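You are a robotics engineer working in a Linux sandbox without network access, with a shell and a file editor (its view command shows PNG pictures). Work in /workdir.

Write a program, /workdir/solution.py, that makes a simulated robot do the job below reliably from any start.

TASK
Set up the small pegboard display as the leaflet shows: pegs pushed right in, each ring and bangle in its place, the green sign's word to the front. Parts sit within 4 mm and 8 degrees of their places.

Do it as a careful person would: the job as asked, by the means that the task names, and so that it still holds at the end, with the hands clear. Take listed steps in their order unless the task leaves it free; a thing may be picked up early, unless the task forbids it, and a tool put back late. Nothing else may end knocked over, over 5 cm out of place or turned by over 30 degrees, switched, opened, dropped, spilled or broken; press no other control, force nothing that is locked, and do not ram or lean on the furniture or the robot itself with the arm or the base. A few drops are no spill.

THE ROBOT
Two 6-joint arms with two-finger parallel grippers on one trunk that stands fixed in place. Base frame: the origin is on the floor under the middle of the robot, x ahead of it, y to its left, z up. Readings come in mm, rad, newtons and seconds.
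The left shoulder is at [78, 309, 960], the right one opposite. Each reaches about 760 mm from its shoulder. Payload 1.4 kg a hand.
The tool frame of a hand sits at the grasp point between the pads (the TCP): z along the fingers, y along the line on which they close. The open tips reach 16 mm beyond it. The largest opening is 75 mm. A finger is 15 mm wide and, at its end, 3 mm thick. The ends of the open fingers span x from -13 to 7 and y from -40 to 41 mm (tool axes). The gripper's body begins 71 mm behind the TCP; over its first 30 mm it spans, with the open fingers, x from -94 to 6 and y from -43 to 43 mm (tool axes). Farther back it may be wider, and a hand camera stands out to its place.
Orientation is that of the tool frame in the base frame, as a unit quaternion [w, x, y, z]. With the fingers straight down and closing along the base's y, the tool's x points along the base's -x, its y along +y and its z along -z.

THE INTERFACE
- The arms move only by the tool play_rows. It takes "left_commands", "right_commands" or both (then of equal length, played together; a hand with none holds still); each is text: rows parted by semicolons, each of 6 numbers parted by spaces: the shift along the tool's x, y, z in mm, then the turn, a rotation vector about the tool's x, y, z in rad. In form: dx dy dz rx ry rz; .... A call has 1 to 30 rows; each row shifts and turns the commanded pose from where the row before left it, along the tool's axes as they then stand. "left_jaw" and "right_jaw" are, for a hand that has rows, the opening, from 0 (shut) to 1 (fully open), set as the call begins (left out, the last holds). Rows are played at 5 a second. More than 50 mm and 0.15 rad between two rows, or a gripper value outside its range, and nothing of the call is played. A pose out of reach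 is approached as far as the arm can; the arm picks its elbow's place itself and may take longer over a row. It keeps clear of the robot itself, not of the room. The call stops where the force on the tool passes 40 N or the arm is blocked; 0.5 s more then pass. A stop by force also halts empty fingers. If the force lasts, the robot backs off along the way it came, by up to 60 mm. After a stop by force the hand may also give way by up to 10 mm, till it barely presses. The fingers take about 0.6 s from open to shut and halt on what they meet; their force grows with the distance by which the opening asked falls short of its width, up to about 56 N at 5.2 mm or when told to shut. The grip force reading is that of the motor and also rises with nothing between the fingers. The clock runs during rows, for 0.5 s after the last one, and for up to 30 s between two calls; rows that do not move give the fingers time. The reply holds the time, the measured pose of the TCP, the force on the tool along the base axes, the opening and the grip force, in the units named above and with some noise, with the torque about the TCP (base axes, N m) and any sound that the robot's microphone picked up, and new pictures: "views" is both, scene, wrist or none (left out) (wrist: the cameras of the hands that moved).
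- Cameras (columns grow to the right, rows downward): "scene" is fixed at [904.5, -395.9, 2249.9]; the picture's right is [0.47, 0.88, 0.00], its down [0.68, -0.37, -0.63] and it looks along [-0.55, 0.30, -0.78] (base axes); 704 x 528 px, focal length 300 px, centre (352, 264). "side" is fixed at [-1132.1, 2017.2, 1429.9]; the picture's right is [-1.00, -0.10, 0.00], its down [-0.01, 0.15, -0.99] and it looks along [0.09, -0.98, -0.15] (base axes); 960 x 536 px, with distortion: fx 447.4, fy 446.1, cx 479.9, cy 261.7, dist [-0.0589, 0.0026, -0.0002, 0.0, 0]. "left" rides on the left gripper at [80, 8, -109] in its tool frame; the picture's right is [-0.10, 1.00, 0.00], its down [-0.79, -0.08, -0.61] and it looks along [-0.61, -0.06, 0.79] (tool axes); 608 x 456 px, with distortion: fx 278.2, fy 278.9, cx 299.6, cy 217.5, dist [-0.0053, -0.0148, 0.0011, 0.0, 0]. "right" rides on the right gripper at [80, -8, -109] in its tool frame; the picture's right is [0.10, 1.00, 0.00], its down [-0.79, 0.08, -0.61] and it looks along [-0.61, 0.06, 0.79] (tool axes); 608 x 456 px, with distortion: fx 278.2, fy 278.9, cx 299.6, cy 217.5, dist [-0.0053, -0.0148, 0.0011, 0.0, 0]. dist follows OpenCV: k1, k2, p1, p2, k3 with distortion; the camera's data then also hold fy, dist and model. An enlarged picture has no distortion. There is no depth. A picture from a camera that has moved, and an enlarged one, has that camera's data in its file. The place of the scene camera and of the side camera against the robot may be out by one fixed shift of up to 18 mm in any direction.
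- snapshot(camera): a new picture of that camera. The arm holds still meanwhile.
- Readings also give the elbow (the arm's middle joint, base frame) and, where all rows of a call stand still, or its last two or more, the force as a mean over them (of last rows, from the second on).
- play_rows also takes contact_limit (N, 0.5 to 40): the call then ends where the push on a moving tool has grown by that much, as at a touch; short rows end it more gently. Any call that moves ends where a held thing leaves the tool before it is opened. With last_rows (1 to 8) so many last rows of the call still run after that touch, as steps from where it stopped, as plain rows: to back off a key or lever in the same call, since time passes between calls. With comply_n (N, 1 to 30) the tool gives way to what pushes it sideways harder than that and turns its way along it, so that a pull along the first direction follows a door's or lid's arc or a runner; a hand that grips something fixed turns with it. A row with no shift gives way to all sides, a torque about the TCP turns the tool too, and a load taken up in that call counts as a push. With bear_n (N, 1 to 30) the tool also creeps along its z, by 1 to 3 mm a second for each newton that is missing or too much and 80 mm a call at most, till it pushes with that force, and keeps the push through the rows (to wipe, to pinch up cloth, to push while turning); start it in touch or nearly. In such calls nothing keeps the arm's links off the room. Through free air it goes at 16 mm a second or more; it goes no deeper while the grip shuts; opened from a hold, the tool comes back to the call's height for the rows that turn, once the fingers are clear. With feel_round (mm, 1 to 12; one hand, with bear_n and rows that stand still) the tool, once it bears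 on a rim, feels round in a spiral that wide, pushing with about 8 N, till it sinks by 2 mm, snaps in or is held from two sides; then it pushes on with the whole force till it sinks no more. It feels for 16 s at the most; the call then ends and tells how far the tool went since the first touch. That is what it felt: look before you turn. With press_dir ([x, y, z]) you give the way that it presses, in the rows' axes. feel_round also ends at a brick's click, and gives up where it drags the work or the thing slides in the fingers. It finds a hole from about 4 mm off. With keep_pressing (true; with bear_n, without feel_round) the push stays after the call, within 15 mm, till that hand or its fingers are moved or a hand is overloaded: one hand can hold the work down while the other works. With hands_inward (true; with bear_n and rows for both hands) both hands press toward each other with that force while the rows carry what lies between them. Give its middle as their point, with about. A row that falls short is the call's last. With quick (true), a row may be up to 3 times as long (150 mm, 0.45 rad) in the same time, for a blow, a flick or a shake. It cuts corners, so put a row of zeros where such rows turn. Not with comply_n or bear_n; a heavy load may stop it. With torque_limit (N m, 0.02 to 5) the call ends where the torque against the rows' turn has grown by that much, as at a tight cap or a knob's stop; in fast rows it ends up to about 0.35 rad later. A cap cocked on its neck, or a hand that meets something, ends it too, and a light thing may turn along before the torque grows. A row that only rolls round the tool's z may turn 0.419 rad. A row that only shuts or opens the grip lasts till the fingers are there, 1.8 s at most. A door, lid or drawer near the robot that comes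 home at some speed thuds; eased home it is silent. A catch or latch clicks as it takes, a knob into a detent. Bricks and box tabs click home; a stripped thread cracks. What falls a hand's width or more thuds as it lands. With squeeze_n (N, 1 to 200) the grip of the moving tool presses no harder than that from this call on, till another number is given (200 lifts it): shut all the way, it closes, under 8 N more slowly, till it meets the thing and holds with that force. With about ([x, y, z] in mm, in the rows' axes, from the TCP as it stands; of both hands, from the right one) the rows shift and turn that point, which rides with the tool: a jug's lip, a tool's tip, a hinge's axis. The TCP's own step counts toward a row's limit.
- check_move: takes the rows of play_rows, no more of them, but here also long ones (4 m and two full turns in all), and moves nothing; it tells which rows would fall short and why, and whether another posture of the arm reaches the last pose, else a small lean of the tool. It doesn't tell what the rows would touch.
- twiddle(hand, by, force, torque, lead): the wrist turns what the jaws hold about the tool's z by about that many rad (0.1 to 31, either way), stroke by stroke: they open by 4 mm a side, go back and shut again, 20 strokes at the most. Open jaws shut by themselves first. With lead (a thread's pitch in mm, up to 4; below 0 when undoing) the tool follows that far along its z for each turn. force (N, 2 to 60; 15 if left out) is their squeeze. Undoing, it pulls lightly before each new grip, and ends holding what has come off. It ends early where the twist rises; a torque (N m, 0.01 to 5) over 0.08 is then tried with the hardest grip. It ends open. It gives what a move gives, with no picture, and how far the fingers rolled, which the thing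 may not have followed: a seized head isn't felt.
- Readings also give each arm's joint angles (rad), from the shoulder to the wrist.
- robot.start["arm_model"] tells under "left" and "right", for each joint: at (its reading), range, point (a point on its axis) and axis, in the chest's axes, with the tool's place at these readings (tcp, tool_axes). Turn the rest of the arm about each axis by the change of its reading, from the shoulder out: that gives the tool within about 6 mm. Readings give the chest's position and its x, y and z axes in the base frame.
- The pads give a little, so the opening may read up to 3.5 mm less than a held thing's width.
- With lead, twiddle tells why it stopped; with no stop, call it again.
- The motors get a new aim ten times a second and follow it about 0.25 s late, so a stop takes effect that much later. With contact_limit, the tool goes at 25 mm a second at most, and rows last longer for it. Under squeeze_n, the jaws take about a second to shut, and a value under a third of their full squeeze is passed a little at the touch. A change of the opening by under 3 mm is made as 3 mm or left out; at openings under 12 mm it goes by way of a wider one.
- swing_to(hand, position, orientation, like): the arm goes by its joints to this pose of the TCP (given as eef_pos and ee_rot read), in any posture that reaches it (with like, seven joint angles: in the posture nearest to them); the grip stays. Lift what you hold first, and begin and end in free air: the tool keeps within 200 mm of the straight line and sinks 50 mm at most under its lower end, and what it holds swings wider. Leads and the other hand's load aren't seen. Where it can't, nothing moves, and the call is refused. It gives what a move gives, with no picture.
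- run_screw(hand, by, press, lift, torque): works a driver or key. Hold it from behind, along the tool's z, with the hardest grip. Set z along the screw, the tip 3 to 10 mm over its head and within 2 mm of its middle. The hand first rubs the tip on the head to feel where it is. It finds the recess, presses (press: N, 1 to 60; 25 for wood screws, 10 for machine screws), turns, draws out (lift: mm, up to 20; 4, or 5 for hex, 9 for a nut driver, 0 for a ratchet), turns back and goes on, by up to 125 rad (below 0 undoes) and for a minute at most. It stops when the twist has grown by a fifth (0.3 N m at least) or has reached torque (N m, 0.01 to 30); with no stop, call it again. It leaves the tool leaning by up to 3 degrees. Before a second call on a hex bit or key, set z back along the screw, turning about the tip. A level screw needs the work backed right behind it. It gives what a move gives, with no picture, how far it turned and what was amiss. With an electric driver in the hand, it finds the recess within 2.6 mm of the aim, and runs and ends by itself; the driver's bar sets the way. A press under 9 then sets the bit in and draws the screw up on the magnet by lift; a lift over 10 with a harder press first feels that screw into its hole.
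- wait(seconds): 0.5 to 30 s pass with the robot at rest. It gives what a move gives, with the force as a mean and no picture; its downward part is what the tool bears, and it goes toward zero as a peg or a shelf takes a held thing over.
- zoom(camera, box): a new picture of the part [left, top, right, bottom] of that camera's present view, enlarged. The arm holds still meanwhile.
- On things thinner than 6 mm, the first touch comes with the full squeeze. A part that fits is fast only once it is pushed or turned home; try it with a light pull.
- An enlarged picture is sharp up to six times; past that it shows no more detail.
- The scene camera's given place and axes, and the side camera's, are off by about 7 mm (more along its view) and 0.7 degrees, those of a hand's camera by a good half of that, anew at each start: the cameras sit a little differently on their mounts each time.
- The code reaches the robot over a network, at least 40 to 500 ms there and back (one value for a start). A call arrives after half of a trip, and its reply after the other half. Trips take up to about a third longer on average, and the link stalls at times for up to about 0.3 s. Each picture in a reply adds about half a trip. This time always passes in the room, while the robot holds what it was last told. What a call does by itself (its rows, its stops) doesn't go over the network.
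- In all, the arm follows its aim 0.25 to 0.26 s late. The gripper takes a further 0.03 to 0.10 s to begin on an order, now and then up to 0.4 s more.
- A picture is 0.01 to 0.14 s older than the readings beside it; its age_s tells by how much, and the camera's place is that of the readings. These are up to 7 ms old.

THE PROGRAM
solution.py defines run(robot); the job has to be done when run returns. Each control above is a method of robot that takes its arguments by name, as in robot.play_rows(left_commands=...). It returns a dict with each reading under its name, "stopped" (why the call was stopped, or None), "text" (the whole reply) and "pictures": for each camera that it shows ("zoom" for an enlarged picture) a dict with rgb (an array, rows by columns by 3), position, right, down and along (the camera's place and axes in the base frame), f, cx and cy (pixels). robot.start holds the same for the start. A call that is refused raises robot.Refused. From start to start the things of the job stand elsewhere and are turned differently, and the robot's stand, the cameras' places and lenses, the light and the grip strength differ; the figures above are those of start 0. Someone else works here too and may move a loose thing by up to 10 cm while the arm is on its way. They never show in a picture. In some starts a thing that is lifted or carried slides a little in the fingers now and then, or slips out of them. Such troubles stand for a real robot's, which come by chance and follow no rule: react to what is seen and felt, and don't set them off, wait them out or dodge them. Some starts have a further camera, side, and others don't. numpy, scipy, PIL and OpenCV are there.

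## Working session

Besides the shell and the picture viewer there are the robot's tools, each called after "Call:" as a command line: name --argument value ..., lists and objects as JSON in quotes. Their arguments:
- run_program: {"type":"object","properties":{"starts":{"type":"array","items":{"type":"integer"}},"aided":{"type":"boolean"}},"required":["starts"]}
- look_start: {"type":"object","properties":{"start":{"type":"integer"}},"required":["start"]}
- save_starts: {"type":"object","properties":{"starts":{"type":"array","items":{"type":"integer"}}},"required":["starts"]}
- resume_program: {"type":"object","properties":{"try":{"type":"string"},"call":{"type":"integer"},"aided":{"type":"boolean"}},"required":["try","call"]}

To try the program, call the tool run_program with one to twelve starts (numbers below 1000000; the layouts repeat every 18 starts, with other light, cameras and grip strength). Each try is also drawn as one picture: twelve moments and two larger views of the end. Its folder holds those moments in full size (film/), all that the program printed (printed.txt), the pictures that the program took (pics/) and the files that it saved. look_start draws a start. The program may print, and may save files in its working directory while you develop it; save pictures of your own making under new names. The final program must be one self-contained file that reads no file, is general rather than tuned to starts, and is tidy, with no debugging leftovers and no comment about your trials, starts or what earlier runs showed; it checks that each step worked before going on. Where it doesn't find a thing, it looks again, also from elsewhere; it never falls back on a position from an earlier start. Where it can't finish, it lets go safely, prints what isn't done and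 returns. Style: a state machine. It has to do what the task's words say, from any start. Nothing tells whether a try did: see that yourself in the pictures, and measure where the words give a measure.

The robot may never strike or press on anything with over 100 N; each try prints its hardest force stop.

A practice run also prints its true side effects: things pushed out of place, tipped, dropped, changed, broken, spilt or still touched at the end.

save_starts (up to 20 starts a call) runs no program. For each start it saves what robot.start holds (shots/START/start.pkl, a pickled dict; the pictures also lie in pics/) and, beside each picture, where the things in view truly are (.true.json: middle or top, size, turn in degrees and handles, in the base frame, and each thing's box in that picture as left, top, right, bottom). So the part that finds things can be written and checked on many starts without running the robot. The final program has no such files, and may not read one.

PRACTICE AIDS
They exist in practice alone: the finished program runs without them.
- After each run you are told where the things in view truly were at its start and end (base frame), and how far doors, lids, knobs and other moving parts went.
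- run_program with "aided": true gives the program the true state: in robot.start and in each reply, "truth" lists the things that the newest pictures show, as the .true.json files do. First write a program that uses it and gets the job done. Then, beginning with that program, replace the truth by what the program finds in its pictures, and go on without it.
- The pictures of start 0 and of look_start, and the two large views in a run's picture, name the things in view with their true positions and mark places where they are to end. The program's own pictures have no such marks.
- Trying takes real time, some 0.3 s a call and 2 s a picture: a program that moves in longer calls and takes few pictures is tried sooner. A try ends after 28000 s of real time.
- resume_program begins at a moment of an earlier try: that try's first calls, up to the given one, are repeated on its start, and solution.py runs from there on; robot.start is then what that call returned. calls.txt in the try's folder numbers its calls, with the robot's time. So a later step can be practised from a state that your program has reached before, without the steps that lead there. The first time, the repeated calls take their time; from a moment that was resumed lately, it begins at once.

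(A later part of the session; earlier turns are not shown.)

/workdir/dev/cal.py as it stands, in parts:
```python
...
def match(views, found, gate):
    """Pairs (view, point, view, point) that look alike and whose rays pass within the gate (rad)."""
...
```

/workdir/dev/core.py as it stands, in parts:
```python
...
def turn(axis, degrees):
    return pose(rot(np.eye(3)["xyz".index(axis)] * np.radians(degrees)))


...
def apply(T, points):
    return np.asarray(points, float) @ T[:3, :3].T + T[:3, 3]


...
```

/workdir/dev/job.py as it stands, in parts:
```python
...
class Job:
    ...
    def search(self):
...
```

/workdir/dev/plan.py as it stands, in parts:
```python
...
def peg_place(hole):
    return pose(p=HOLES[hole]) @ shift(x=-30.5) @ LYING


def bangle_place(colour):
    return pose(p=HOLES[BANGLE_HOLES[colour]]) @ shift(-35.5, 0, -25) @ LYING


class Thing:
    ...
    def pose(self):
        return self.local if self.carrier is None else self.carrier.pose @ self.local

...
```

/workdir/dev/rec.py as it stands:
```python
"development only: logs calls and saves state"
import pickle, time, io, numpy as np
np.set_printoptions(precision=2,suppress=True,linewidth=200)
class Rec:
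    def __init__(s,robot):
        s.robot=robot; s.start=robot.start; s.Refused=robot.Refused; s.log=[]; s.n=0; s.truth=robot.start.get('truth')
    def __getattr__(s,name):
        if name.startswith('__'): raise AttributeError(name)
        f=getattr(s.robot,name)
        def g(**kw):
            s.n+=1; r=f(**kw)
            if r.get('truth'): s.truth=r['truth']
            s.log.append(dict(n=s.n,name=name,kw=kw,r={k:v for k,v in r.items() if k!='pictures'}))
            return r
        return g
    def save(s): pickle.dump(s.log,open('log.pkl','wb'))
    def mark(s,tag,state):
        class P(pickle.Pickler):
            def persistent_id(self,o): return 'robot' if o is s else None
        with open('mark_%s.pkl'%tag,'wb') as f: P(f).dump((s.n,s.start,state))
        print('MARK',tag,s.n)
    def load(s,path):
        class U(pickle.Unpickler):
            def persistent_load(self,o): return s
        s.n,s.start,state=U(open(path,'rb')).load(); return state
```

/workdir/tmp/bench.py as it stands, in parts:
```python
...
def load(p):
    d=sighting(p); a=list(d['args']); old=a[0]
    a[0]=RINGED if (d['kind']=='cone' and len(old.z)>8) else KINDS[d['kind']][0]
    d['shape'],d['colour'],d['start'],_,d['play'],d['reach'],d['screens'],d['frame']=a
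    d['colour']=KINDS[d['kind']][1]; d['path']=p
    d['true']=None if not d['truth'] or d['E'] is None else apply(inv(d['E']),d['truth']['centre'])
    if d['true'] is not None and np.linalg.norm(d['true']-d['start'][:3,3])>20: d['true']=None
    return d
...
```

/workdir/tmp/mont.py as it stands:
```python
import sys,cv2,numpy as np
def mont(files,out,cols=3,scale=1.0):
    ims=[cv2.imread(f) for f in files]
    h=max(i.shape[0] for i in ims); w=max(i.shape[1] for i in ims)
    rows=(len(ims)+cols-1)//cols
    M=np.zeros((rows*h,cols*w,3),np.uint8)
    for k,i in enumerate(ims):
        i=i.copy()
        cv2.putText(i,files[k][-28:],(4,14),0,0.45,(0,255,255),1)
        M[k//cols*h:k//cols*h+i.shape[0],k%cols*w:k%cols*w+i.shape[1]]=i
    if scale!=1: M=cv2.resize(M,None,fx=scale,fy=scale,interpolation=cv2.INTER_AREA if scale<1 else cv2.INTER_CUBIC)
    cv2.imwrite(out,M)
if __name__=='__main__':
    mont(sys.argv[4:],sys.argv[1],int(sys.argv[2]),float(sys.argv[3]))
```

```bash
cd /workdir && cat dev/dbg.py && cat tmp/bench.py && cat tmp/lg.py tmp/show.sh tmp/ed.py && ls runs | tail -12 && df -h /workdir | tail -1
```

```text
"development only: logs, marks and resumes"
import os; os.environ["OMP_NUM_THREADS"]=os.environ["OPENBLAS_NUM_THREADS"]="1"
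import sys,os,time,pickle,traceback,json,glob; sys.path.insert(0,'/workdir/tmp')
import core,see,find,plan,act,job
from job import *
from rec import Rec
cv2.setNumThreads(1)
G=type('G',(),dict(E=None,robot=None,job=None,t0=time.time(),pic=0,stop=None,fits=[]))
SAVE_SIGHTS=True
Arm.routes=0; Arm.synchronous=True; Goal.placed=False; Goal.picks=0; Job.viewer=None; Thing.seen=0; Grip.squeeze=200
NAME={'foot':'display foot','board':'small pegboard','shelf':'ring shelf','peg':'display peg','cone':'ring cone','ring':'wide band ring','bangle':'resin bangle','sign':'header sign'}
def _lost(s,thing): Trouble.__init__(s,'the %s is not where it was'%getattr(thing,'kind','?')); s.thing=thing
Lost.__init__=_lost
def P(*a):
    with open('log.txt','a') as f: print('[%d]'%G.robot.n,*a,file=f)
def truth_of(thing,T=None):
    T=thing.pose if T is None else T
    c=[t for t in (G.robot.truth or []) if t['name']==NAME[thing.family] and 'centre' in t]
    if not c or G.E is None: return None
    p=apply(G.E,T[:3,3]); t=min(c,key=lambda t:np.linalg.norm(p-t['centre']))
    return t,p-t['centre']
def align(bench):
    src=[];dst=[]; G.E=np.eye(4)
    f=truth_of(bench.foot)
    if f is None: G.E=None; return
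    G.E=pose(p=-f[1])
    for it in range(3):
        src=[];dst=[]
        for th in bench.things:
            r=truth_of(th)
            if r is not None and np.linalg.norm(r[1])<(16,6,3)[it] and th.kind!='board': src.append(th.pose[:3,3]); dst.append(r[0]['centre'])
        if len(src)<3: return
        src=np.array(src);dst=np.array(dst); a=src-src.mean(0); b=dst-dst.mean(0)
        R=turn('z',np.degrees(np.arctan2((a[:,0]*b[:,1]-a[:,1]*b[:,0]).sum(),(a[:,:2]*b[:,:2]).sum())))
        G.E=pose(p=dst.mean(0)*[1,1,0])@R@pose(p=-src.mean(0)*[1,1,0])
    P('aligned',len(src),np.abs(apply(G.E,src)-dst).max(0))
_fit=see.careful_fit
def fit_(*a,**k):
    f=_fit(*a,**k); G.fits=G.fits[-8:]+[(f,a[:8])]; return f
act.careful_fit=fit_
_sight=act.sight
def sight_(bench,thing,views,*a,**k):
    T0=thing.pose; G.fits=[]; ok=_sight(bench,thing,views,*a,**k); f,args=min(G.fits,key=lambda x:np.abs(x[0].pose-thing.pose).sum()); r=truth_of(thing,f.pose); v=views[-1]
    fr=thing.holder.pose if thing.holder else np.eye(4)
    d=fr[:3,:3].T@(f.pose[:3,3]-T0[:3,3]); w=np.degrees(fr[:3,:3].T@log(f.pose[:3,:3]@T0[:3,:3].T))
    P('  sight',thing.kind,'held' if thing.holder else '','' if ok else 'FAILED','sup %.2f/%.2f n %d'%(f.support,f.edges,f.seen),'d',d.round(1),w.round(1),'' if r is None else 'err %s'%r[1].round(1))
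    if not hasattr(v,'im'): v.im=v.rgb[...,::-1].copy(); v.no=G.robot.n
    p,px,n,b=outline(args[0],f.pose,v,args[6] if len(args)>6 else ())
    for u in px: cv2.circle(v.im,(int(u[0]*8),int(u[1]*8)),8,(0,0,255) if thing.holder else (0,255,0),-1,cv2.LINE_AA,3)
    cv2.imwrite('s%04d.jpg'%v.no,v.im)
    if SAVE_SIGHTS:
        import copy,types
        w=copy.copy(v); w.arm=types.SimpleNamespace(grey=v.arm.grey,name=v.arm.name); w.blurs={}; del w.im
        w.rgb=cv2.imencode('.png',v.rgb,[cv2.IMWRITE_PNG_COMPRESSION,1])[1]; w.open=cv2.imencode('.png',v.open)[1]
        os.makedirs('sights',exist_ok=True)
        pickle.dump(dict(view=w,kind=thing.kind,args=args[:3]+(None,)+args[4:],pose=f.pose,held=bool(thing.holder),truth=r and r[0],E=G.E),open('sights/%d_%s.pkl'%(v.no,thing.kind),'wb'))
    return ok
act.sight=job.sight=sight_
_sunk=act.sunk
def sunk_(peg,view,place):
    r=_sunk(peg,view,place); P('  sunk %.1f'%r,apply(inv(place),apply(peg.pose,(0,0,38.8)))-[0,0,21.5],'tilt',np.degrees(inv(place)[:2,:3]@peg.pose[:3,2]).round(1)); return r
act.sunk=sunk_
_settle=Arm.settle
def settle_(s,*a,**k):
    n=G.robot.n; r=_settle(s,*a,**k); P('  settle %.2f in %d'%(r,G.robot.n-n)); return r
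Arm.settle=settle_
_take=Arm.take
def take_(s,r):
    x=[l for l in r['text'].split('\n') if l.strip() and not l.startswith(('clock','left_','right_','chest','head','truth')) and 'joints allow' not in l]
    if r['stopped'] or x: P('  !',s.name,r['stopped'],' '.join(x)[:300])
    return _take(s,r)
Arm.take=take_
_grip=Arm.grip
def grip_(s,gap,*a,**k):
    _grip(s,gap,*a,**k)
    if gap==0: P('  grip',s.name,s.gap)
Arm.grip=grip_
def statics(j): return (j.bench.clutter+[a.postures for a in j.arms]) if j.bench else []
def mark(j,state):
    if j.bench is None: return
    st=statics(j)
    if not os.path.exists('static.pkl'): pickle.dump((st,G.robot.start),open('static.pkl','wb'))
    class Pk(pickle.Pickler):
        def persistent_id(s,o):
            if o is G.robot: return 'robot'
            for k,x in enumerate(st):
                if o is x: return k
    for a in j.arms: a.reply=None
    os.makedirs('marks',exist_ok=True)
    f='marks/%d.pkl'%G.robot.n
    if not os.path.exists(f): Pk(open(f,'wb')).dump((j,state,G.E))
def unmark(folder,call,robot=None):
    st,start=pickle.load(open(folder+'/static.pkl','rb'))
    class U(pickle.Unpickler):
        def persistent_load(s,o): return robot if o=='robot' else st[o]
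    j,state,E=U(open('%s/marks/%d.pkl'%(folder,call),'rb')).load()
    for t in j.bench.things: t.shape=KINDS[t.kind][0]
    return j,state,E,start
_enter=Job.enter
def enter_(j,state):
    mark(j,state); t=time.process_time()
    if G.stop and G.stop(j,state): return None
    P(state.name,j.step.thing.kind if j.step else '','%.0fs'%(time.time()-G.t0))
    n=_enter(j,state)
    if n is State.RECOVER: P('  TROUBLE',j.trouble,[f.name for f in traceback.extract_tb(j.trouble.__traceback__)][1:]); j.trouble.__traceback__=None
    if state is State.SURVEY and j.bench: align(j.bench); P('foot',spot_of(j.bench.foot.pose))
    th=j.step.thing if j.step else None
    if state is State.PICK and th.holder: P('  by',th.holder.name,[g.pose.round(3).tolist() for g in GRIPS[th.family]].index(th.grip.pose.round(3).tolist()))
    if state is State.CHECK: P('  misfit %.1f mm %.1f deg'%j.step.misfit(),(inv(j.step.host.pose)@th.pose-j.step.local)[:3,3])
    if state is State.SLIDE: P('  foot',spot_of(j.bench.foot.pose),'goal',j.course[-1])
    return n
Job.enter=enter_
def begin(robot,stop=None):
    G.robot=Rec(robot); G.stop=stop; G.job=Job(G.robot)
    try: G.job.run()
    finally: G.robot.save()
def resume(robot,folder,call,stop=None,before=None):
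    G.robot=Rec(robot); G.stop=stop
    G.job,state,G.E,G.robot.start=unmark('/workdir/runs/'+folder,call,G.robot); G.robot.n=call
    if before: state=before(G.job) or state
    try: G.job.run(state)
    finally: G.robot.save()
"offline benchmark of fits on saved sightings"
from lg import *
import see,multiprocessing as mp
cv2.setNumThreads(1)
def load(p):
    d=sighting(p); a=list(d['args']); old=a[0]
    a[0]=RINGED if (d['kind']=='cone' and len(old.z)>8) else KINDS[d['kind']][0]
    d['shape'],d['colour'],d['start'],_,d['play'],d['reach'],d['screens'],d['frame']=a
    d['colour']=KINDS[d['kind']][1]; d['path']=p
    d['true']=None if not d['truth'] or d['E'] is None else apply(inv(d['E']),d['truth']['centre'])
    if d['true'] is not None and np.linalg.norm(d['true']-d['start'][:3,3])>20: d['true']=None
    return d
def overlay(d,poses,cols=((0,0,255),(0,255,0),(255,0,0)),label=''):
    v=d['view']; im=v.rgb[...,::-1].copy()
    for T,c in zip(poses,cols):
        for u in outline(d['shape'],T,v,d['screens'])[1]: cv2.circle(im,(int(u[0]*8),int(u[1]*8)),8,c,-1,cv2.LINE_AA,3)
    cv2.putText(im,d['path'].split('start')[1].replace('sights/','')[:-4]+' '+label,(4,16),0,.55,(0,255,255),1)
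    return im
def sheet(ims,cols,out,scale=.62):
    ims=[cv2.resize(i,(int(608*scale),int(456*scale)),interpolation=cv2.INTER_AREA) for i in ims]; ims+=[ims[0]*0]*(-len(ims)%cols)
    cv2.imwrite(out,np.vstack([np.hstack(ims[k:k+cols]) for k in range(0,len(ims),cols)]))
def pmap(f,xs):
    with mp.Pool(2) as p: return p.map(f,xs,4)
"offline access to a run: job state at a mark and arm poses at calls"
import sys; sys.path.insert(0,'/workdir/dev')
from dbg import *
import os
def at(run,call):
    f='/workdir/runs/'+run
    m=max(int(x[:-4]) for x in os.listdir(f+'/marks') if int(x[:-4])<=call)
    j,state,E,start=unmark(f,m); return j,state,E,m
def replay(run,c0,c1):
    j,state,E,m=at(run,c0)
    for e in pickle.load(open('/workdir/runs/%s/log.pkl'%run,'rb')):
        if m<e['n']<=c1:
            if 'left_eef_pos' in e['r']:
                for a in j.arms: a.update(e['r'])
            if e['n']>=c0: yield e,j

def sighting(path):
    d=pickle.load(open(path,'rb')); v=d['view']; v.rgb=cv2.imdecode(v.rgb,1); v.open=v.free(); return d
def views_of(run):
    f='/workdir/runs/'+run; log=pickle.load(open(f+'/log.pkl','rb')); pics=sorted(glob.glob(f+'/pics/*.json'),key=lambda p:int(os.path.basename(p).split('_')[0]))
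    shots=[e for e in log if e['name'] in('zoom','snapshot')]; out={}
    for e,p in zip(shots,pics[-len(shots):]):
        for e2,j in replay(run,e['n']-1,e['n']): pass
        d=json.load(open(p)); d['rgb']=cv2.imread(p[:-4]+'png')[...,::-1]
        out[e['n']]=View(next(a for a in j.arms if a.name==e['kw']['camera']),d),j
    return out
#!/bin/bash
# condensed log: show.sh RUN [from call]
awk -v c=${2:-0} -F'[][]' '$2>=c' /workdir/runs/$1/log.txt | grep -v "CARRY\|CHOOSE\|  grip\|  by " | sed 's/  */ /g; s/ sight//' | cut -c1-150
def sub(f,*pairs):
    p='/workdir/dev/'+f; s=open(p).read()
    for a,b in zip(pairs[::2],pairs[1::2]):
        assert s.count(a)==1,(s.count(a),a)
        s=s.replace(a,b)
    open(p,'w').write(s)
def cut(f,a,b,new):
    p='/workdir/dev/'+f; s=open(p).read(); i=s.index(a); j=s.index(b,i+1) if b else len(s)
    open(p,'w').write(s[:i]+new+s[j:])
058_start41
058_start42
058_start43
059_start37
060_start44
060_start45
060_start47
060_start49
060_start50
060_start51
060_start53
060_start54
/dev/vda        252G  4.9G   77G   6% /
```

```bash
cd /workdir && sed -n 195,275p dev/core.py; sed -n 1,60p dev/cal.py
```

```text
    def beyond(self, local):
        return np.abs(local) - self.half

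    def distance(self, points):
        d = self.beyond((points - self.pose[:3, 3]) @ self.pose[:3, :3])
        return np.linalg.norm(np.maximum(d, 0), axis=-1) + np.minimum(d.max(-1), 0)

    def balls(self, radius):
        """Spheres that fill the solid."""
        radius = min(radius, max(self.half))
        ticks = [np.linspace(-1, 1, int(np.ceil(max(h - radius, 0) * 1.6 / radius)) + 1) * max(h - radius, 0)
                 for h in self.half]
        grid = apply(self.pose, np.stack(np.meshgrid(*ticks), -1).reshape(-1, 3))
        return np.c_[grid, np.full(len(grid), radius)][self.distance(grid) < 0]

    def hides(self, eye, points):
        """Which points have the box between them and the eye."""
        start = apply(inv(self.pose), eye)
        way = apply(inv(self.pose), points) - start
        way = np.where(np.abs(way) < 1e-9, 1e-9, way)
        a, b = (-self.half - start) / way, (self.half - start) / way
        enter, leave = np.minimum(a, b).max(1), np.maximum(a, b).min(1)
        return (enter < leave) & (leave > 0) & (enter < 0.995)


class Can(Box):
    """A solid cylinder about z."""

    def beyond(self, local):
        return np.stack([np.hypot(local[..., 0], local[..., 1]), np.abs(local[..., 2])], -1) - self.half[1:]


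def distances(centres, radii, solids):
    """Least distance of spheres (..., n) from each of the solids (..., k); far ones count as 30 mm away."""
    flat = centres.reshape(-1, len(radii), 3)
    low, high = flat.min(0) - radii[:, None] - 30, flat.max(0) + radii[:, None] + 30
    found = np.full(centres.shape[:-2] + (len(solids),), 30.0)
    for k, solid in enumerate(solids):
        near = np.all((solid.high > low) & (solid.low < high), 1)
        if near.any():
            found[..., k] = (solid.distance(centres[..., near, :]) - radii[near]).min(-1)
    return found


def least_distance(centres, radii, solids):
    return distances(centres, radii, solids).min(-1, initial=30.0)


TRUNK = [Box(shift(0, 0, 830), (162, 520, 28)), Box(shift(-60, 0, 1200), (55, 70, 330)),
         Box(shift(60, 300, 900), (50, 50, 65)), Box(shift(60, -300, 900), (50, 50, 65))]


# ---------------------------------------------------------------- one arm

class Trouble(Exception):
    """A step could not be done as planned."""


BAND = np.array([3.0, 12.5, 6.0, 11.0, 7.5, 5.5]) / 1000
STIFFNESS = np.array([80.0, 80.0, 80.0, 10.0, 10.0, 10.0])
SWEEP = np.array([1.0, 1.0, 1.0, 0.7, 0.5, 0.3])


class Arm:
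    """One arm. Poses given to it and taken from it are true ones: readings plus the calibrated errors."""

    def __init__(self, robot, name):
        self.robot, self.name = robot, name
        self.sign = 1 if name == "left" else -1
        self.base = self.stand = shift(60.0, 300.0 * self.sign, round(robot.start["chest position"][2]))
        self.offset, self.play, self.flex = np.zeros(6), np.zeros(6), np.zeros(6)
        self.bias, self.way = np.zeros(6), np.zeros(6)
        self.other, self.read, self.grey = None, None, np.zeros(3)
        self.load, self.forces, self.routes, self.synchronous = np.zeros((0, 4)), {}, 0, True
        self.update(robot.start)
        self.command = forward(self.stand, self.read)
        picture = robot.start["pictures"][name]
        self.mount = inv(self.command) @ camera_pose(picture)

    def update(self, reply):
        q = np.array(reply[self.name + "_joint angles"])[JOINTS]
from core import *
#BEGIN


# ---------------------------------------------------------------- pictures

class View:
    """A picture of a hand camera with the arm's state at that moment."""

    def __init__(self, arm, picture):
        self.arm, self.read, self.way, self.gap = arm, arm.read, arm.way, arm.gap
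        self.effort = arm.effort(arm.read)
        self.rgb = np.ascontiguousarray(picture["rgb"][..., :3])
        self.size = np.array(self.rgb.shape[1::-1])
        self.f = np.array([picture["f"], picture.get("fy", picture["f"])])
        self.centre = np.array([picture["cx"], picture["cy"]])
        self.dist = np.array(picture.get("dist", np.zeros(5)), float)
        self.wobble, self.blurs = np.zeros(6), {}
        self.place()
        self.open = self.free()

    def blurred(self, sigma):
        sigma = max(round(sigma * 2) / 2, 0.5)
        if sigma not in self.blurs:
            self.blurs = {sigma: cv2.GaussianBlur(self.rgb.astype(np.float32), (0, 0), sigma)}
        return self.blurs[sigma]

    def place(self):
        self.q = self.read + self.arm.error(self.read, self.way, self.effort) + self.wobble
        self.tool = forward(self.arm.base, self.q)
        self.pose = self.tool @ self.arm.mount
        self.eye = self.pose[:3, 3]

    def project(self, points):
        """Pixels of points in the base frame; points behind the camera land far outside."""
        local = (np.asarray(points) - self.eye) @ self.pose[:3, :3]
        x = local[..., :2] / np.maximum(local[..., 2:], 1e-3)
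        r = np.minimum((x ** 2).sum(-1, keepdims=True), 2.5)
        k1, k2, p1, p2, _ = self.dist
        cross = 2 * x[..., :1] * x[..., 1:]
        x = x * (1 + k1 * r + k2 * r * r) + cross * [p1, p2] + (r + 2 * np.minimum(x * x, 2.5)) * [p2, p1]
        return x * self.f + self.centre

    def normalised(self, pixels):
        K = np.array([[self.f[0], 0, self.centre[0]], [0, self.f[1], self.centre[1]], [0, 0, 1]])
        return cv2.undistortPoints(np.reshape(pixels, (-1, 1, 2)).astype(float), K, self.dist)[:, 0]

    def rays(self, pixels):
        return unit(np.c_[self.normalised(pixels), np.ones(len(pixels))] @ self.pose[:3, :3].T)

    def on_plane(self, pixels, z):
        rays = self.rays(pixels)
        return self.eye + rays * ((z - self.eye[2]) / np.minimum(rays[:, 2], -1e-3))[:, None]

    def free(self, margin=(3, 1.5, 3)):
        """Mask of the pixels that the own gripper leaves free, with a margin (mm) along the tool's axes."""
        mask = np.full(self.rgb.shape[:2], 255, np.uint8)
        half = self.gap / 2
        tip = [(6, 0, 16), (6, 3.5, 16), (-7, 0, 16), (-7, 3.5, 16)]
        neck = [(6, 0, -10), (6, 8, -10), (-21, 0, -10), (-21, 6, -10)]
```

```bash
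cd /workdir && for r in 45:965 50:1200 54:1165 47:268 49:160; do echo "== $r"; bash tmp/show.sh 060_start${r%:*} ${r#*:} | head -14; done; python tmp/mont.py tmp/m.png 3 0.8 runs/060_start45/s0978.jpg runs/060_start50/s1211.jpg runs/060_start54/s1175.jpg runs/060_start47/s0295.jpg runs/060_start49/s0175.jpg runs/060_start47/s0277.jpg
```

```text
== 45:965
[967] settle 0.86 in 4
[972] purple held sup 0.84/0.79 n 163 d [ 0. 0.1 -4.2] [-6.9 2.3 0.4] err [-1.6 1.3 0.9]
[972] PLACE purple 1673s
[975] board sup 0.72/0.81 n 93 d [-1.6 0. 0.1] [0. 0. 0.2] err [-1.6 0.5 0.2]
[975] purple held sup 0.79/0.86 n 162 d [ 0.2 -0. -0.1] [ 0.2 0. -0.1] err [-2.9 1.1 1.5]
[978] board FAILED sup 0.31/0.54 n 104 d [0.8 0.7 0.1] [-0. 0. -0.] err [-0.8 1.3 0.3]
[978] TROUBLE the board is not where it was ['place', 'observe']
[978] RECOVER purple 1683s
[980] SEARCH purple 1686s
[983] TROUBLE the foot is not where it was ['search']
[983] RECOVER purple 1699s
[984] SEARCH purple 1700s
[987] TROUBLE the foot is not where it was ['search']
[987] RECOVER purple 1711s
== 50:1200
[1200] settle 0.36 in 5
[1205] purple held sup 0.59/0.73 n 151 d [-1.5 -0.5 -5. ] [-10. -1.9 1.6] err [-1.7 0.3 2.1]
[1205] PLACE purple 1921s
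[1208] board sup 0.63/0.70 n 73 d [0.6 0.4 0.2] [ 0. -0.1 0.1] err [ 1.2 -1.5 -0.4]
[1208] purple held sup 0.66/0.82 n 155 d [-0.1 -0. -0.1] [-0. -0.2 0. ] err [-0.3 1.2 1.3]
[1211] board FAILED sup 0.34/0.59 n 71 d [-0.8 0.7 -0.2] [-0. 0.1 0.2] err [ 0.4 -0.8 -0.6]
[1211] TROUBLE the board is not where it was ['place', 'observe']
[1211] RECOVER purple 1931s
[1213] SEARCH purple 1934s
[1220] TROUBLE the foot is not where it was ['search']
[1220] RECOVER purple 1958s
[1221] SEARCH purple 1959s
[1229] TROUBLE the foot is not where it was ['search']
[1229] RECOVER purple 1985s
== 54:1165
[1166] board sup 0.49/0.55 n 108 d [ 0.2 -0.8 -0.2] [ 0.1 0.2 -0.2] err [ 1.1 -0.3 -0.3]
[1166] purple held sup 0.32/0.88 n 122 d [-0.2 -0. 0.3] [-0.1 -0.1 0.1] err [-0.6 1.6 0.9]
[1173] settle 0.69 in 7
[1175] board FAILED sup 0.47/0.51 n 106 d [-0.8 -0.5 0. ] [-0. -0. 0.] err [ 0.3 -0.8 -0.3]
[1175] TROUBLE the board is not where it was ['place', 'observe']
[1175] RECOVER purple 1892s
[1177] SEARCH purple 1895s
[1177] TROUBLE the foot is not where it was ['search']
[1177] RECOVER purple 1899s
[1178] SEARCH purple 1903s
[1178] TROUBLE the foot is not where it was ['search']
[1178] RECOVER purple 1908s
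== 47:268
[272] settle 0.79 in 3
[275] CHECK peg 725s
[277] board sup 0.99/0.99 n 146 d [-0.7 -1.7 0.1] [-0.1 -0.2 -0.2] err [ 0.5 -1.7 -0.7]
[277] peg sup 0.74/0.90 n 145 d [-3.4 -1.5 -0.4] [ 0.2 -0.9 1.3] err [-1.3 -1.3 0.4]
[277] TROUBLE the peg is off by 3.7 mm and 2 degrees ['check']
[277] misfit 3.7 mm 1.5 deg [-3.63 -0.65 -0.43]
[277] RECOVER peg 726s
[277] PICK peg 726s
[281] peg sup 0.80/0.92 n 168 d [ 0.2 -0.7 -0.6] [ 0.3 -1.3 0.7] err [-1. -2. -0.2]
[284] peg sup 0.76/0.92 n 167 d [ 1.1 0.9 -0.2] [ 0.1 -0.6 -0.2] err [-0. -1. -0.4]
[287] settle 0.65 in 2
[292] peg held sup 0.66/0.83 n 143 d [-0.2 0.1 0.7] [ 0.6 -1.5 -0. ] err [-0.8 -2.2 0.7]
[292] PLACE peg 739s
[295] board FAILED sup 0.14/0.21 n 87 d [-1.9 -2.4 0.2] [-0.2 0.2 -0.2] err [ 6.7 -5.1 -0.4]
== 49:160
[173] CHECK board 594s
[175] foot FAILED sup 0.25/0.38 n 158 d [-5.1 1.8 -0.3] [ 0.3 0.3 -3.3] err [ 8. -2. -0.1]
[175] TROUBLE the foot is not where it was ['check', 'observe']
[175] misfit 0.0 mm 0.0 deg [ 0. -0. 0.]
[175] RECOVER board 596s
[175] SEARCH board 596s
[175] TROUBLE the foot is not where it was ['search']
[175] RECOVER board 601s
[175] SEARCH board 601s
[175] TROUBLE the foot is not where it was ['search']
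[175] RECOVER board 606s
[175] SEARCH board 606s
[175] TROUBLE the foot is not where it was ['search']
[175] RECOVER board 610s
```

View /workdir/tmp/m.png

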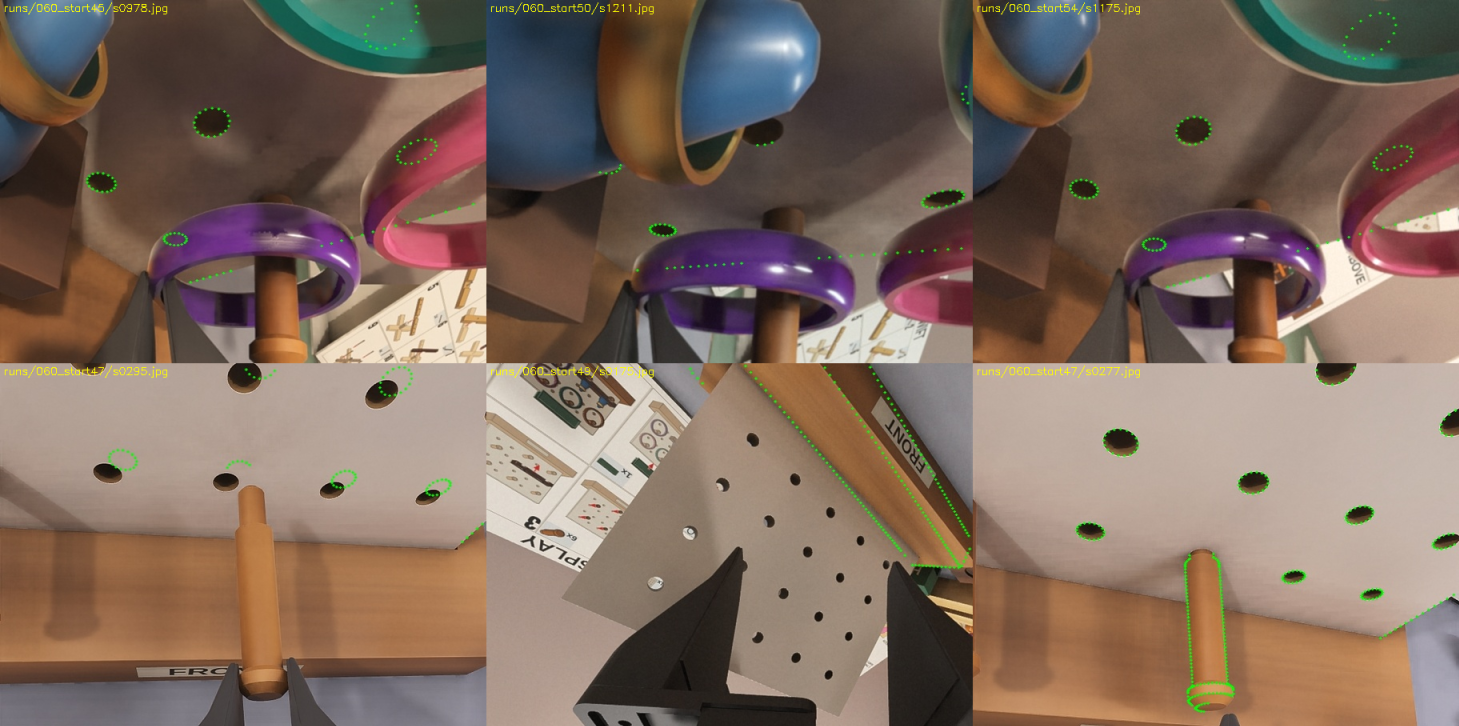

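View /workdir/runs/060_start44/film.png

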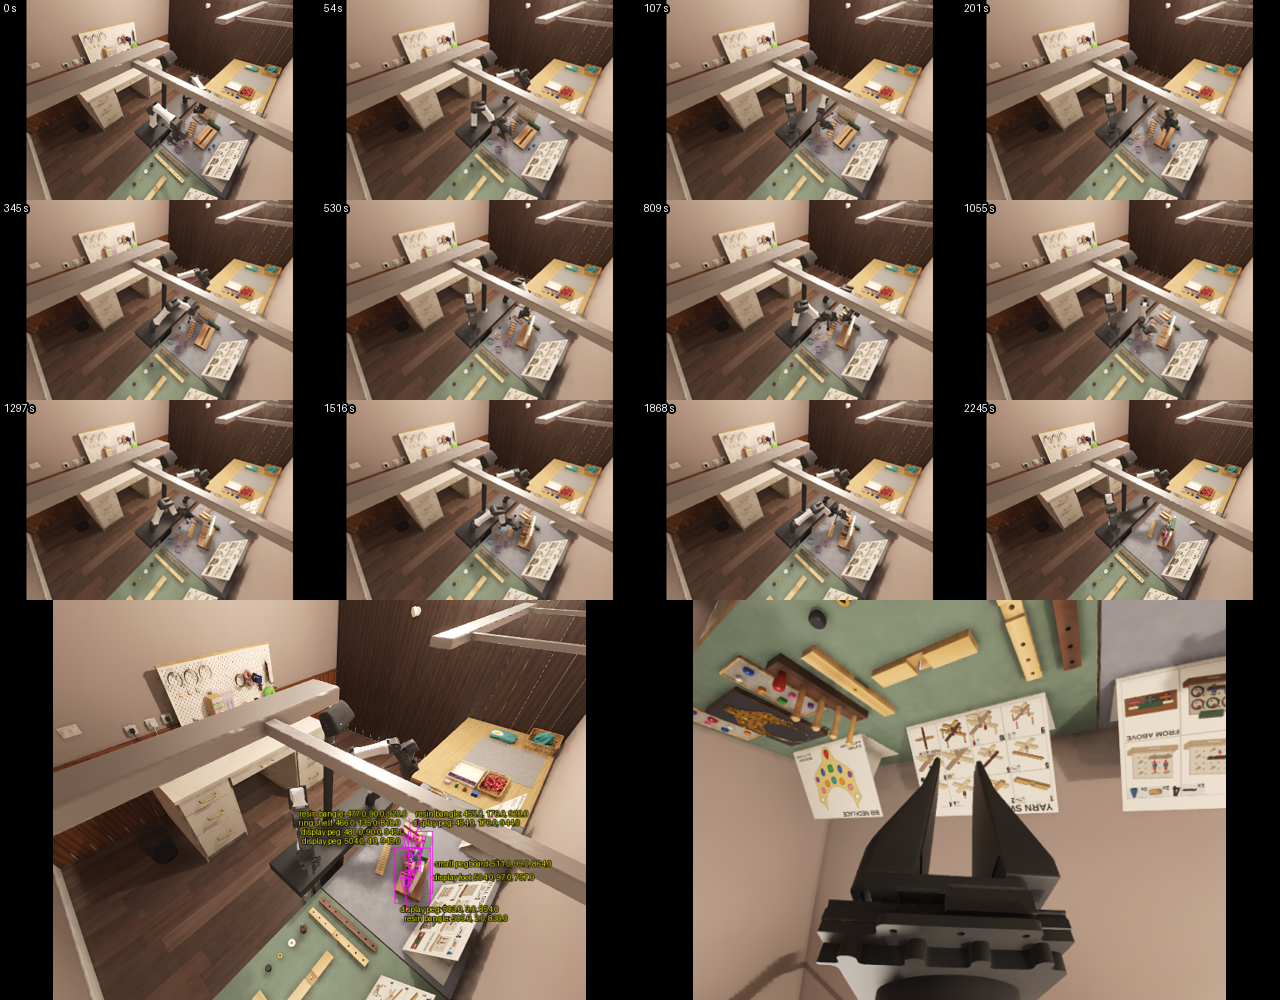

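```bash
cd /workdir && ls runs/060_start44 | grep -v "^s[0-9]" ; ls runs/060_start44/film; grep -l "left the tool\|thud" runs/0[3-6]*/log.txt; grep -h "left the tool\|thud" runs/0[3-6]*/log.txt | cut -c1-170 | head -30; bash tmp/show.sh 060_start44 195 | head -24
```

```text
calls.txt
film
film.png
log.pkl
log.txt
marks
pics
printed.txt
sights
solution.py
static.pkl
00_0s.png
01_54s.png
02_107s.png
03_201s.png
04_345s.png
05_530s.png
06_809s.png
07_1055s.png
08_1297s.png
09_1516s.png
10_1868s.png
11_2245s.png
runs/051_start11/log.txt
runs/060_start44/log.txt
runs/060_start49/log.txt
[715]   ! left None heard: thud
[204]   ! left stopped in row 9 (left hand): the held thing left the tool; the commanded pose is now the measured one stopped in row 9 (left hand): the held thing left th
[115]   ! left stopped in row 22 (left hand): the held thing left the tool; the commanded pose is now the measured one heard: thud stopped in row 22 (left hand): the held
[196] board sup 0.63/0.87 n 76 d [0.7 0.2 1.7] [-0.3 0.1 -0.3] err [ 1. -0. 1.7]
[199] board sup 0.87/1.00 n 54 d [ 0.4 0.2 -0.2] [-0. -0. -0.] err [1.3 0.2 1.5]
[202] settle 0.89 in 2
[204] ! left stopped in row 9 (left hand): the held thing left the tool; the commanded pose is now the measured one stopped in row 9 (left hand): the 
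[204] TROUBLE the left arm was held up ['pick', 'withdraw', 'move']
[204] RECOVER board 647s
[205] SEARCH board 648s
[214] PICK board 661s
[218] board sup 0.62/0.86 n 78 d [-0.5 0. 0.5] [-0.2 0.1 -0.1] err [0.6 0.8 2.3]
[221] board sup 0.90/0.97 n 63 d [ 0.1 0.6 -0.1] [ 0.5 -0.1 -0. ] err [0.7 1.4 2.3]
[223] settle 1.09 in 1
[228] PLACE board 677s
[232] foot sup 0.99/0.99 n 153 d [-0.1 6.9 0.5] [ 0.2 -0.5 0.4] err [-0.1 3.9 -0.1]
[232] board held sup 0.93/0.93 n 402 d [ 2. 0.6 -2.6] [-0.1 0.2 -0.3] err [-1. 1.2 0.5]
[235] foot sup 0.98/0.98 n 166 d [0.4 0.1 0. ] [-0. -0.3 0.1] err [ 0.3 4. -0. ]
[235] board held sup 0.92/0.95 n 444 d [-0.7 -1.6 0.6] [ 0.2 -0.1 0.1] err [-0.8 1.8 0.7]
[237] settle 1.46 in 2
[239] foot sup 0.89/0.95 n 203 d [-0.1 0.5 -0.5] [-0.2 0.1 -0.2] err [ 0.1 4.5 -0.6]
[239] board held sup 0.93/0.96 n 448 d [ 0. -0.3 0.2] [-0. -0. -0.] err [-1.1 0.9 0.8]
[246] settle 0.66 in 6
[262] CHECK board 740s
[264] foot sup 0.93/0.94 n 164 d [-9.4 4.6 1. ] [0.6 0.1 1.2] err [1.7 1. 0.4]
[264] board sup 0.94/0.96 n 415 d [-0.5 0.2 0.7] [-0.4 0.4 -0.3] err [-0.1 1. 0.7]
[264] misfit 1.4 mm 0.4 deg [-0.61 -0.33 1.25]
```

```bash
cd /workdir && cat dev/rec.py; cat tmp/dry.py; cat tmp/ow.py; cat tmp/full.sh tmp/res.sh tmp/build.py; head -c 1500 runs/060_start44/printed.txt
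```

```text
"development only: logs calls and saves state"
import pickle, time, io, numpy as np
np.set_printoptions(precision=2,suppress=True,linewidth=200)
class Rec:
    def __init__(s,robot):
        s.robot=robot; s.start=robot.start; s.Refused=robot.Refused; s.log=[]; s.n=0; s.truth=robot.start.get('truth')
    def __getattr__(s,name):
        if name.startswith('__'): raise AttributeError(name)
        f=getattr(s.robot,name)
        def g(**kw):
            s.n+=1; r=f(**kw)
            if r.get('truth'): s.truth=r['truth']
            s.log.append(dict(n=s.n,name=name,kw=kw,r={k:v for k,v in r.items() if k!='pictures'}))
            return r
        return g
    def save(s): pickle.dump(s.log,open('log.pkl','wb'))
    def mark(s,tag,state):
        class P(pickle.Pickler):
            def persistent_id(self,o): return 'robot' if o is s else None
        with open('mark_%s.pkl'%tag,'wb') as f: P(f).dump((s.n,s.start,state))
        print('MARK',tag,s.n)
    def load(s,path):
        class U(pickle.Unpickler):
            def persistent_load(self,o): return s
        s.n,s.start,state=U(open(path,'rb')).load(); return state
"dry run: ideal fake robot, perfect perception"
from ow import *
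import job,act,core,traceback
from job import *
def send(s,commands,**o):
    COUNT[0]+=1
    commands=np.clip(commands,LOW+.004,HIGH-.004)
    s.rows(commands); q=commands[-1]; before=s.read
    r=q-s.bias-s.effort(q)/STIFFNESS; d=r-s.read; s.read=s.read+np.sign(d)*np.maximum(np.abs(d)-BAND,0)
    s.way=np.clip(s.way+(s.read-before)/.003,-1,1)
    if 'jaw' in o: s.gap=o['jaw']
    return True
COUNT=[0,0]
Arm.send=send
def pic(arm,points=None): COUNT[1]+=1
for m in(job,act): m.picture=pic; m.sight=lambda *a,**k:True
def holds(arm,grip): arm.gap=grip.width; return True
job.holds=act.holds=holds
job.seat_peg=lambda bench,arm,peg,place: move(arm,place()@shift(z=-3)@inv(peg.local))
class J(Job):
    def __init__(s,L):
        s.bench,s.arms,_=world(L); s.steps=leaflet(s.bench)
        s.step = s.goal = s.like = s.meeting = s.viewer = s.trouble = s.missing = None
        s.course, s.aside, s.prepared, s.slides = None, None, False, 0
        s.exits={a:[] for a in s.arms}; s.log=[]
        for a in s.arms: a.read=a.to_read(parked(a)); a.command=forward(a.stand,a.read)
    def enter(s,state):
        t=time.time()
        try: n=getattr(s,state.name.lower())()
        except Trouble as e:
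            s.log.append('TROUBLE %s %s: %s @%s'%(state.name,s.step.thing.kind,e,[f.name for f in traceback.extract_tb(e.__traceback__)][1:])); pickle.dump((s.__dict__,state),open('dry%d.pkl'%L,'wb'))
            th=s.step.thing
            if s.aside is not None or state in(State.PREPARE,State.SLIDE): return None
            for a in s.arms: unload(a); s.exits[a]=[]; a.read=a.to_read(parked(a)); a.command=forward(a.stand,a.read)
            th.put(s.step.place,s.step.host); s.step.done=True; return State.CHOOSE
        th=s.step.thing if s.step else None
        if state is State.PICK and th.holder: s.log.append('| %s%s:%s%d'%('~' if s.aside is not None else '',th.kind,th.holder.name[0],GRIPS[th.family].index(th.grip)))
        if state is State.HAND_OVER: s.log.append('>')
        if state is State.SLIDE: s.log.append('slide%s'%spot_of(s.bench.foot.pose).round().tolist())
        if state is State.PLACE and not s.goal.final: s.log.append('rest%s'%th.pose[:2,3].round().astype(int).tolist())
        if time.time()-t>8: s.log.append('(%s %.0fs)'%(state.name,time.time()-t))
        if len(s.log)>150: return None
        return n
for L in map(int,sys.argv[1:]):
    t0=time.time(); COUNT[:]=0,0; j=J(L)
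    try: j.run(State.PREPARE)
    except Exception: traceback.print_exc()
    print('L%d'%L,' '.join(j.log).replace('TROUBLE','\n   TROUBLE'),COUNT,'%.0fs'%(time.time()-t0),flush=True)
"offline world"
from tr import *
from plan import *
def world(L):
    b,A,E=pickle.load(open('/workdir/tmp/w%d.pkl'%L,'rb'))
    for a in A: a.postures=easy_postures(a); a.read=park(a); a.way=np.zeros(6)
    for t in b.things: t.shape=KINDS[t.kind][0]
    return b,A,None
Arm.routes=0; Arm.synchronous=True
#!/bin/bash
# usage: full.sh 'stop expression'
cat > /workdir/solution.py <<EOT
import sys; sys.path.insert(0,'/workdir/dev')
from dbg import *
def run(robot):
    begin(robot,lambda j,s: $1)
EOT
#!/bin/bash
# usage: res.sh folder call 'stop expression' ['before statement']
cat > /workdir/solution.py <<EOT
import sys; sys.path.insert(0,'/workdir/dev')
from dbg import *
def before(j):
    ${4:-pass}
def run(robot):
    resume(robot,'$1',$2,lambda j,s: $3,before)
EOT
import re,sys
head='''"""Sets up the pegboard display as the leaflet shows.

Both hand cameras first survey the bench. From these pictures the program finds the arms' true kinematics and all
parts of the kit. A state machine then takes the parts through the leaflet's steps. Each part is looked at before it
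is taken, in the hand, over its place and after it has been let go; what is amiss is searched for or done again.
"""
from contextlib import suppress
from enum import Enum, auto

'''
parts=[open('/workdir/dev/core.py').read().rstrip()+'\n']
for m in ('cal','see','find','plan','act','job'):
    parts.append(open('/workdir/dev/%s.py'%m).read().split('#BEGIN\n',1)[1].rstrip()+'\n')
open(sys.argv[1] if len(sys.argv)>1 else '/workdir/solution.py','w').write(head+''.join(parts))
pick: the left arm was held up
check: the peg is off by 4.9 mm and 3 degrees
check: the peg is off by 4.5 mm and 3 degrees
place: no free way for the left arm
place: the ring does not come to rest over its place
check: the orange is off by 3.7 mm and 5 degrees
check: the orange is off by 3.1 mm and 4 degrees
check: the pink is off by 4.3 mm and 2 degrees
```

```bash
cd /workdir && python - <<'E'
import glob,re,numpy as np,collections
np.set_printoptions(precision=1,suppress=True,linewidth=200)
D=collections.defaultdict(list)
for f in sorted(glob.glob('runs/060*/log.txt')):
    k=None
    for l in open(f):
        m=re.match(r'\[(\d+)\] CHECK (\w+)',l)
        if m: k=m[2]
        m=re.search(r'\[(\d+)\]\s+misfit (\S+) mm (\S+) deg \[(.*)\]',l)
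        if m: D[k].append([float(x) for x in m[4].split()]+[float(m[3])]+[int(f[14:16]),int(m[1])])
for k,v in D.items():
    v=np.array(v); print(k,len(v),'mean',v[:,:4].mean(0),'sd',v[:,:4].std(0))
    if k!='peg' and k!='board': print('   ',' | '.join('%.1f %.1f %.1f %.0f (%d:%d)'%tuple(r) for r in v))
    if k=='peg': print(np.sort(v[:,0]))
E
grep -h TROUBLE runs/060*/log.txt | sed 's/^\[[0-9]*\] *//' | sed 's/off by.*degrees/off/' | sort | uniq -c | sort -rn
```

```text
board 8 mean [-0.1 -0.2  0.2  0.1] sd [0.2 0.2 0.5 0.1]
peg 37 mean [-0.8 -0.1 -1.   2. ] sd [1.1 0.3 0.2 0.4]
[-4.6 -4.2 -3.6 -2.7 -2.  -1.  -0.9 -0.9 -0.8 -0.8 -0.8 -0.8 -0.8 -0.7 -0.7 -0.6 -0.6 -0.6 -0.5 -0.5 -0.5 -0.4 -0.3 -0.3 -0.3 -0.3 -0.1 -0.1 -0.1 -0.1 -0.   0.   0.1  0.1  0.2  0.2  0.3]
shelf 5 mean [ 0.2  0.1 -2.   2.7] sd [0.6 0.6 0.1 0.1]
    1.1 -0.5 -2.1 2 (44:944) | 0.2 0.1 -2.0 3 (45:621) | 0.6 -0.6 -2.0 3 (50:788) | -0.9 1.0 -1.9 3 (51:662) | 0.3 0.3 -2.2 3 (54:705)
ring 10 mean [-0.1 -0.1  0.1  2.4] sd [0.1 0.2 0.2 1.8]
    -0.1 0.0 -0.1 1 (44:979) | -0.2 0.1 0.3 1 (44:1112) | -0.3 -0.1 0.4 2 (45:663) | -0.1 0.0 -0.2 3 (45:746) | -0.1 -0.1 0.2 1 (50:829) | -0.1 0.2 0.3 2 (50:942) | 0.1 0.1 -0.2 1 (51:707) | -0.2 -0.1 0.2 2 (51:788) | -0.1 -0.7 -0.0 5 (54:801) | -0.2 -0.0 -0.2 6 (54:885)
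cone 10 mean [-0.5 -0.7 -0.2  1.8] sd [1.  0.9 0.5 1.1]
    -0.4 -2.2 -1.2 1 (44:1016) | 0.8 -1.3 -0.7 0 (44:1153) | -0.2 -0.1 0.3 3 (45:703) | -1.4 0.5 -0.1 2 (45:824) | 0.6 -1.1 0.5 1 (50:864) | -1.5 -1.4 0.0 2 (50:972) | -1.1 -0.6 -0.3 4 (51:739) | 0.7 -0.8 -0.4 1 (51:883) | -0.1 -0.4 0.0 1 (54:838) | -2.4 0.7 -0.3 2 (54:961)
orange 9 mean [ 0.9 -1.6 -1.2  3.1] sd [0.8 1.3 0.2 0.9]
    -0.1 -3.4 -1.4 4 (44:1195) | 1.6 -2.4 -1.2 4 (44:1227) | 1.5 -1.5 -1.1 4 (44:1271) | 0.8 -1.4 -0.9 4 (45:856) | 2.3 -1.6 -1.3 2 (50:1010) | 0.2 -3.1 -1.2 2 (50:1050) | -0.1 0.2 -1.1 2 (50:1087) | 0.9 0.6 -0.8 3 (51:917) | 0.9 -2.2 -1.6 3 (54:992)
teal 6 mean [ 1.1  0.7 -0.8  4.2] sd [1.4 0.9 0.3 1.7]
    -0.4 -0.2 -1.1 5 (44:1304) | 0.0 0.1 -0.9 5 (45:885) | 1.4 -0.6 -0.1 2 (50:1122) | 1.3 1.1 -0.8 4 (51:951) | 3.7 1.9 -0.7 7 (54:1028) | 0.5 1.6 -1.1 3 (54:1063)
pink 7 mean [ 1.2  1.8 -0.3  3.7] sd [1.2 1.5 0.4 2.1]
    2.0 3.8 -0.0 2 (44:1344) | 1.2 1.3 -0.7 7 (44:1381) | 2.0 -0.8 -0.5 6 (45:920) | 1.8 3.6 -0.5 2 (50:1156) | 1.2 1.1 0.2 2 (50:1187) | -1.6 1.8 0.1 2 (51:989) | 1.9 1.7 -0.7 6 (54:1105)
purple 3 mean [ 1.5  0.2 -0.6  4.5] sd [0.5 1.6 0.2 1.6]
    0.8 -1.5 -0.6 4 (44:1417) | 1.6 -0.4 -0.4 2 (51:1028) | 1.9 2.4 -0.9 6 (54:1140)
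sign 1 mean [0.1 0.6 0.4 0.3] sd [0. 0. 0. 0.]
    0.1 0.6 0.4 0 (44:1465)
     13 TROUBLE the foot is not where it was ['search']
      4 TROUBLE the orange is off ['check']
      4 TROUBLE the board is not where it was ['place', 'observe']
      4 TROUBLE no hand can take the sign ['pick']
      4 TROUBLE no hand can take the peg ['pick']
      3 TROUBLE the ring does not come to rest over its place ['place', 'lower']
      3 TROUBLE the peg is off ['check']
      2 TROUBLE the pink is off ['check']
      1 TROUBLE the teal is off ['check']
      1 TROUBLE the purple is off ['check']
      1 TROUBLE the peg is not where it was ['pick', 'approach']
      1 TROUBLE the left arm was held up on its way ['place', 'travel', 'go']
      1 TROUBLE the left arm was held up ['pick', 'withdraw', 'move']
      1 TROUBLE the foot is not where it was ['check', 'observe']
      1 TROUBLE no free way for the left arm ['place', 'travel', 'go', 'route']
```

```bash
cd /workdir && cat > tmp/tru.py <<'E'
"true offsets of all mounted things in the board's frame"
import sys,pickle; sys.path.insert(0,'/workdir/dev')
from job import *
np.set_printoptions(precision=1,suppress=True,linewidth=200)
def places():
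    d={'display peg':[peg_place(h) for h in PEG_HOLES],'ring shelf':[SHELF_PLACE],'ring cone':[SHELF_PLACE@r for r in RECESSES],
       'wide band ring':[SHELF_PLACE@r@RING_PLACE for r in RECESSES],'resin bangle':[bangle_place(c) for c in BANGLE_HOLES],'header sign':[SIGN_PLACE]}
    return {k:np.array([T[:3,3] for T in v]) for k,v in d.items()}
def offsets(truth):
    f=[t for t in truth if t['name']=='display foot']; b=[t for t in truth if t['name']=='small pegboard']
    if not f or not b: return []
    B=pose(p=b[0]['centre'])@turn('z',f[0].get('yaw',f[0].get('turn',0)))
    out=[]
    for t in truth:
        if t['name'] in places() and 'centre' in t:
            p=apply(inv(B),t['centre']); d=p-places()[t['name']]; k=np.linalg.norm(d,axis=1).argmin()
            if np.linalg.norm(d[k])<15: out.append((t['name'],k,d[k]))
    return out
if __name__=='__main__':
    for e in pickle.load(open('/workdir/runs/%s/log.pkl'%sys.argv[1],'rb')):
        if e['r'].get('truth') and int(sys.argv[3])<=e['n']<=int(sys.argv[4]):
            o=[x for x in offsets(e['r']['truth']) if sys.argv[2] in x[0]]
            if o: print(e['n'],'%.0f'%e['r']['clock'],*['%d%s'%(k,d) for _,k,d in o])
E
python - <<'E'
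import pickle
l=pickle.load(open('/workdir/runs/060_start44/log.pkl','rb'))
t=[e for e in l if e['r'].get('truth')][-1]['r']['truth']
print(t[0]); print([x['name'] for x in t])
E
python tmp/tru.py 060_start44 bangle 1180 1470 | cut -c1-120
```

```text
{'name': 'display foot', 'centre': [504.0, 97.0, 757.0], 'size': [300.0, 125.0, 34.0], 'yaw': -75.0, 'tilt': 0, 'foot_top_z': [740.0, 774.0]}
['display foot', 'small pegboard', 'display peg', 'display peg', 'display peg', 'display peg', 'display peg', 'display peg', 'ring shelf', 'ring cone', 'wide band ring', 'ring cone', 'wide band ring', 'resin bangle', 'resin bangle', 'resin bangle']
```

```bash
cd /workdir && sed -i "s/@turn('z',f\[0\].get('yaw',f\[0\].get('turn',0)))/@turn('z',(f[0]['yaw']+180)%180-90)/" tmp/tru.py && python tmp/tru.py 060_start44 bangle 1180 1470 | cut -c1-120; python tmp/tru.py 060_start44 '' 1464 1470
```

```text
1180 1859 0[-0.8  2.5  9.5]
1181 1860 0[-0.8  2.5  8.5]
1182 1861 0[-1.3  0.6  7.5]
1183 1862 0[-1.3  0.6  1.5]
1184 1863 0[-0.1  1.3  1.5]
1185 1864 0[-0.6 -0.6  1.5]
1186 1865 0[-0.6 -0.6  1.5]
1187 1865 0[-0.9 -1.6  2.5]
1188 1866 0[-0.6 -0.6  3.5]
1189 1868 0[-0.9 -1.6  0.5]
1190 1869 0[-0.9 -1.6  0.5]
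1191 1871 0[ 0.8 -3.1 -1.5]
1192 1873 0[ 0.8 -3.1 -1.5]
1193 1874 0[ 0.8 -3.1 -1.5]
1194 1875 0[ 0.8 -3.1 -1.5]
1464 2235 5[-0.8  0.  -1.5] 2[-2.1 -0.7 -2.5] 4[-1.8 -0.7 -1.5] 1[-0.3  1.  -1.5] 0[-1.2  0.3 -2.5] 3[-4.6 -0.9 -2.5] 0[ 1.4  1.4 -2. ] 0[ 0.2 -0.1 -3.5] 1[ 0.5 -0.6 -3.5] 1[ 0.5 -0.6 -3.5] 0[ 0.2 -0.1 -3.5] 3[ 4.6 -2.1 -1.5] 0[ 1.3 -1.1 -1.5] 1[ 0.3  0.1 -1.5]Traceback (most recent call last):
  File "/workdir/tmp/tru.py", line 23, in <module>
    if o: print(e['n'],'%.0f'%e['r']['clock'],*['%d%s'%(k,d) for _,k,d in o])
                              ~~~~~~^^^^^^^^^
KeyError: 'clock'
Traceback (most recent call last):
  File "/workdir/tmp/tru.py", line 23, in <module>
    if o: print(e['n'],'%.0f'%e['r']['clock'],*['%d%s'%(k,d) for _,k,d in o])
                              ~~~~~~^^^^^^^^^
KeyError: 'clock'
```

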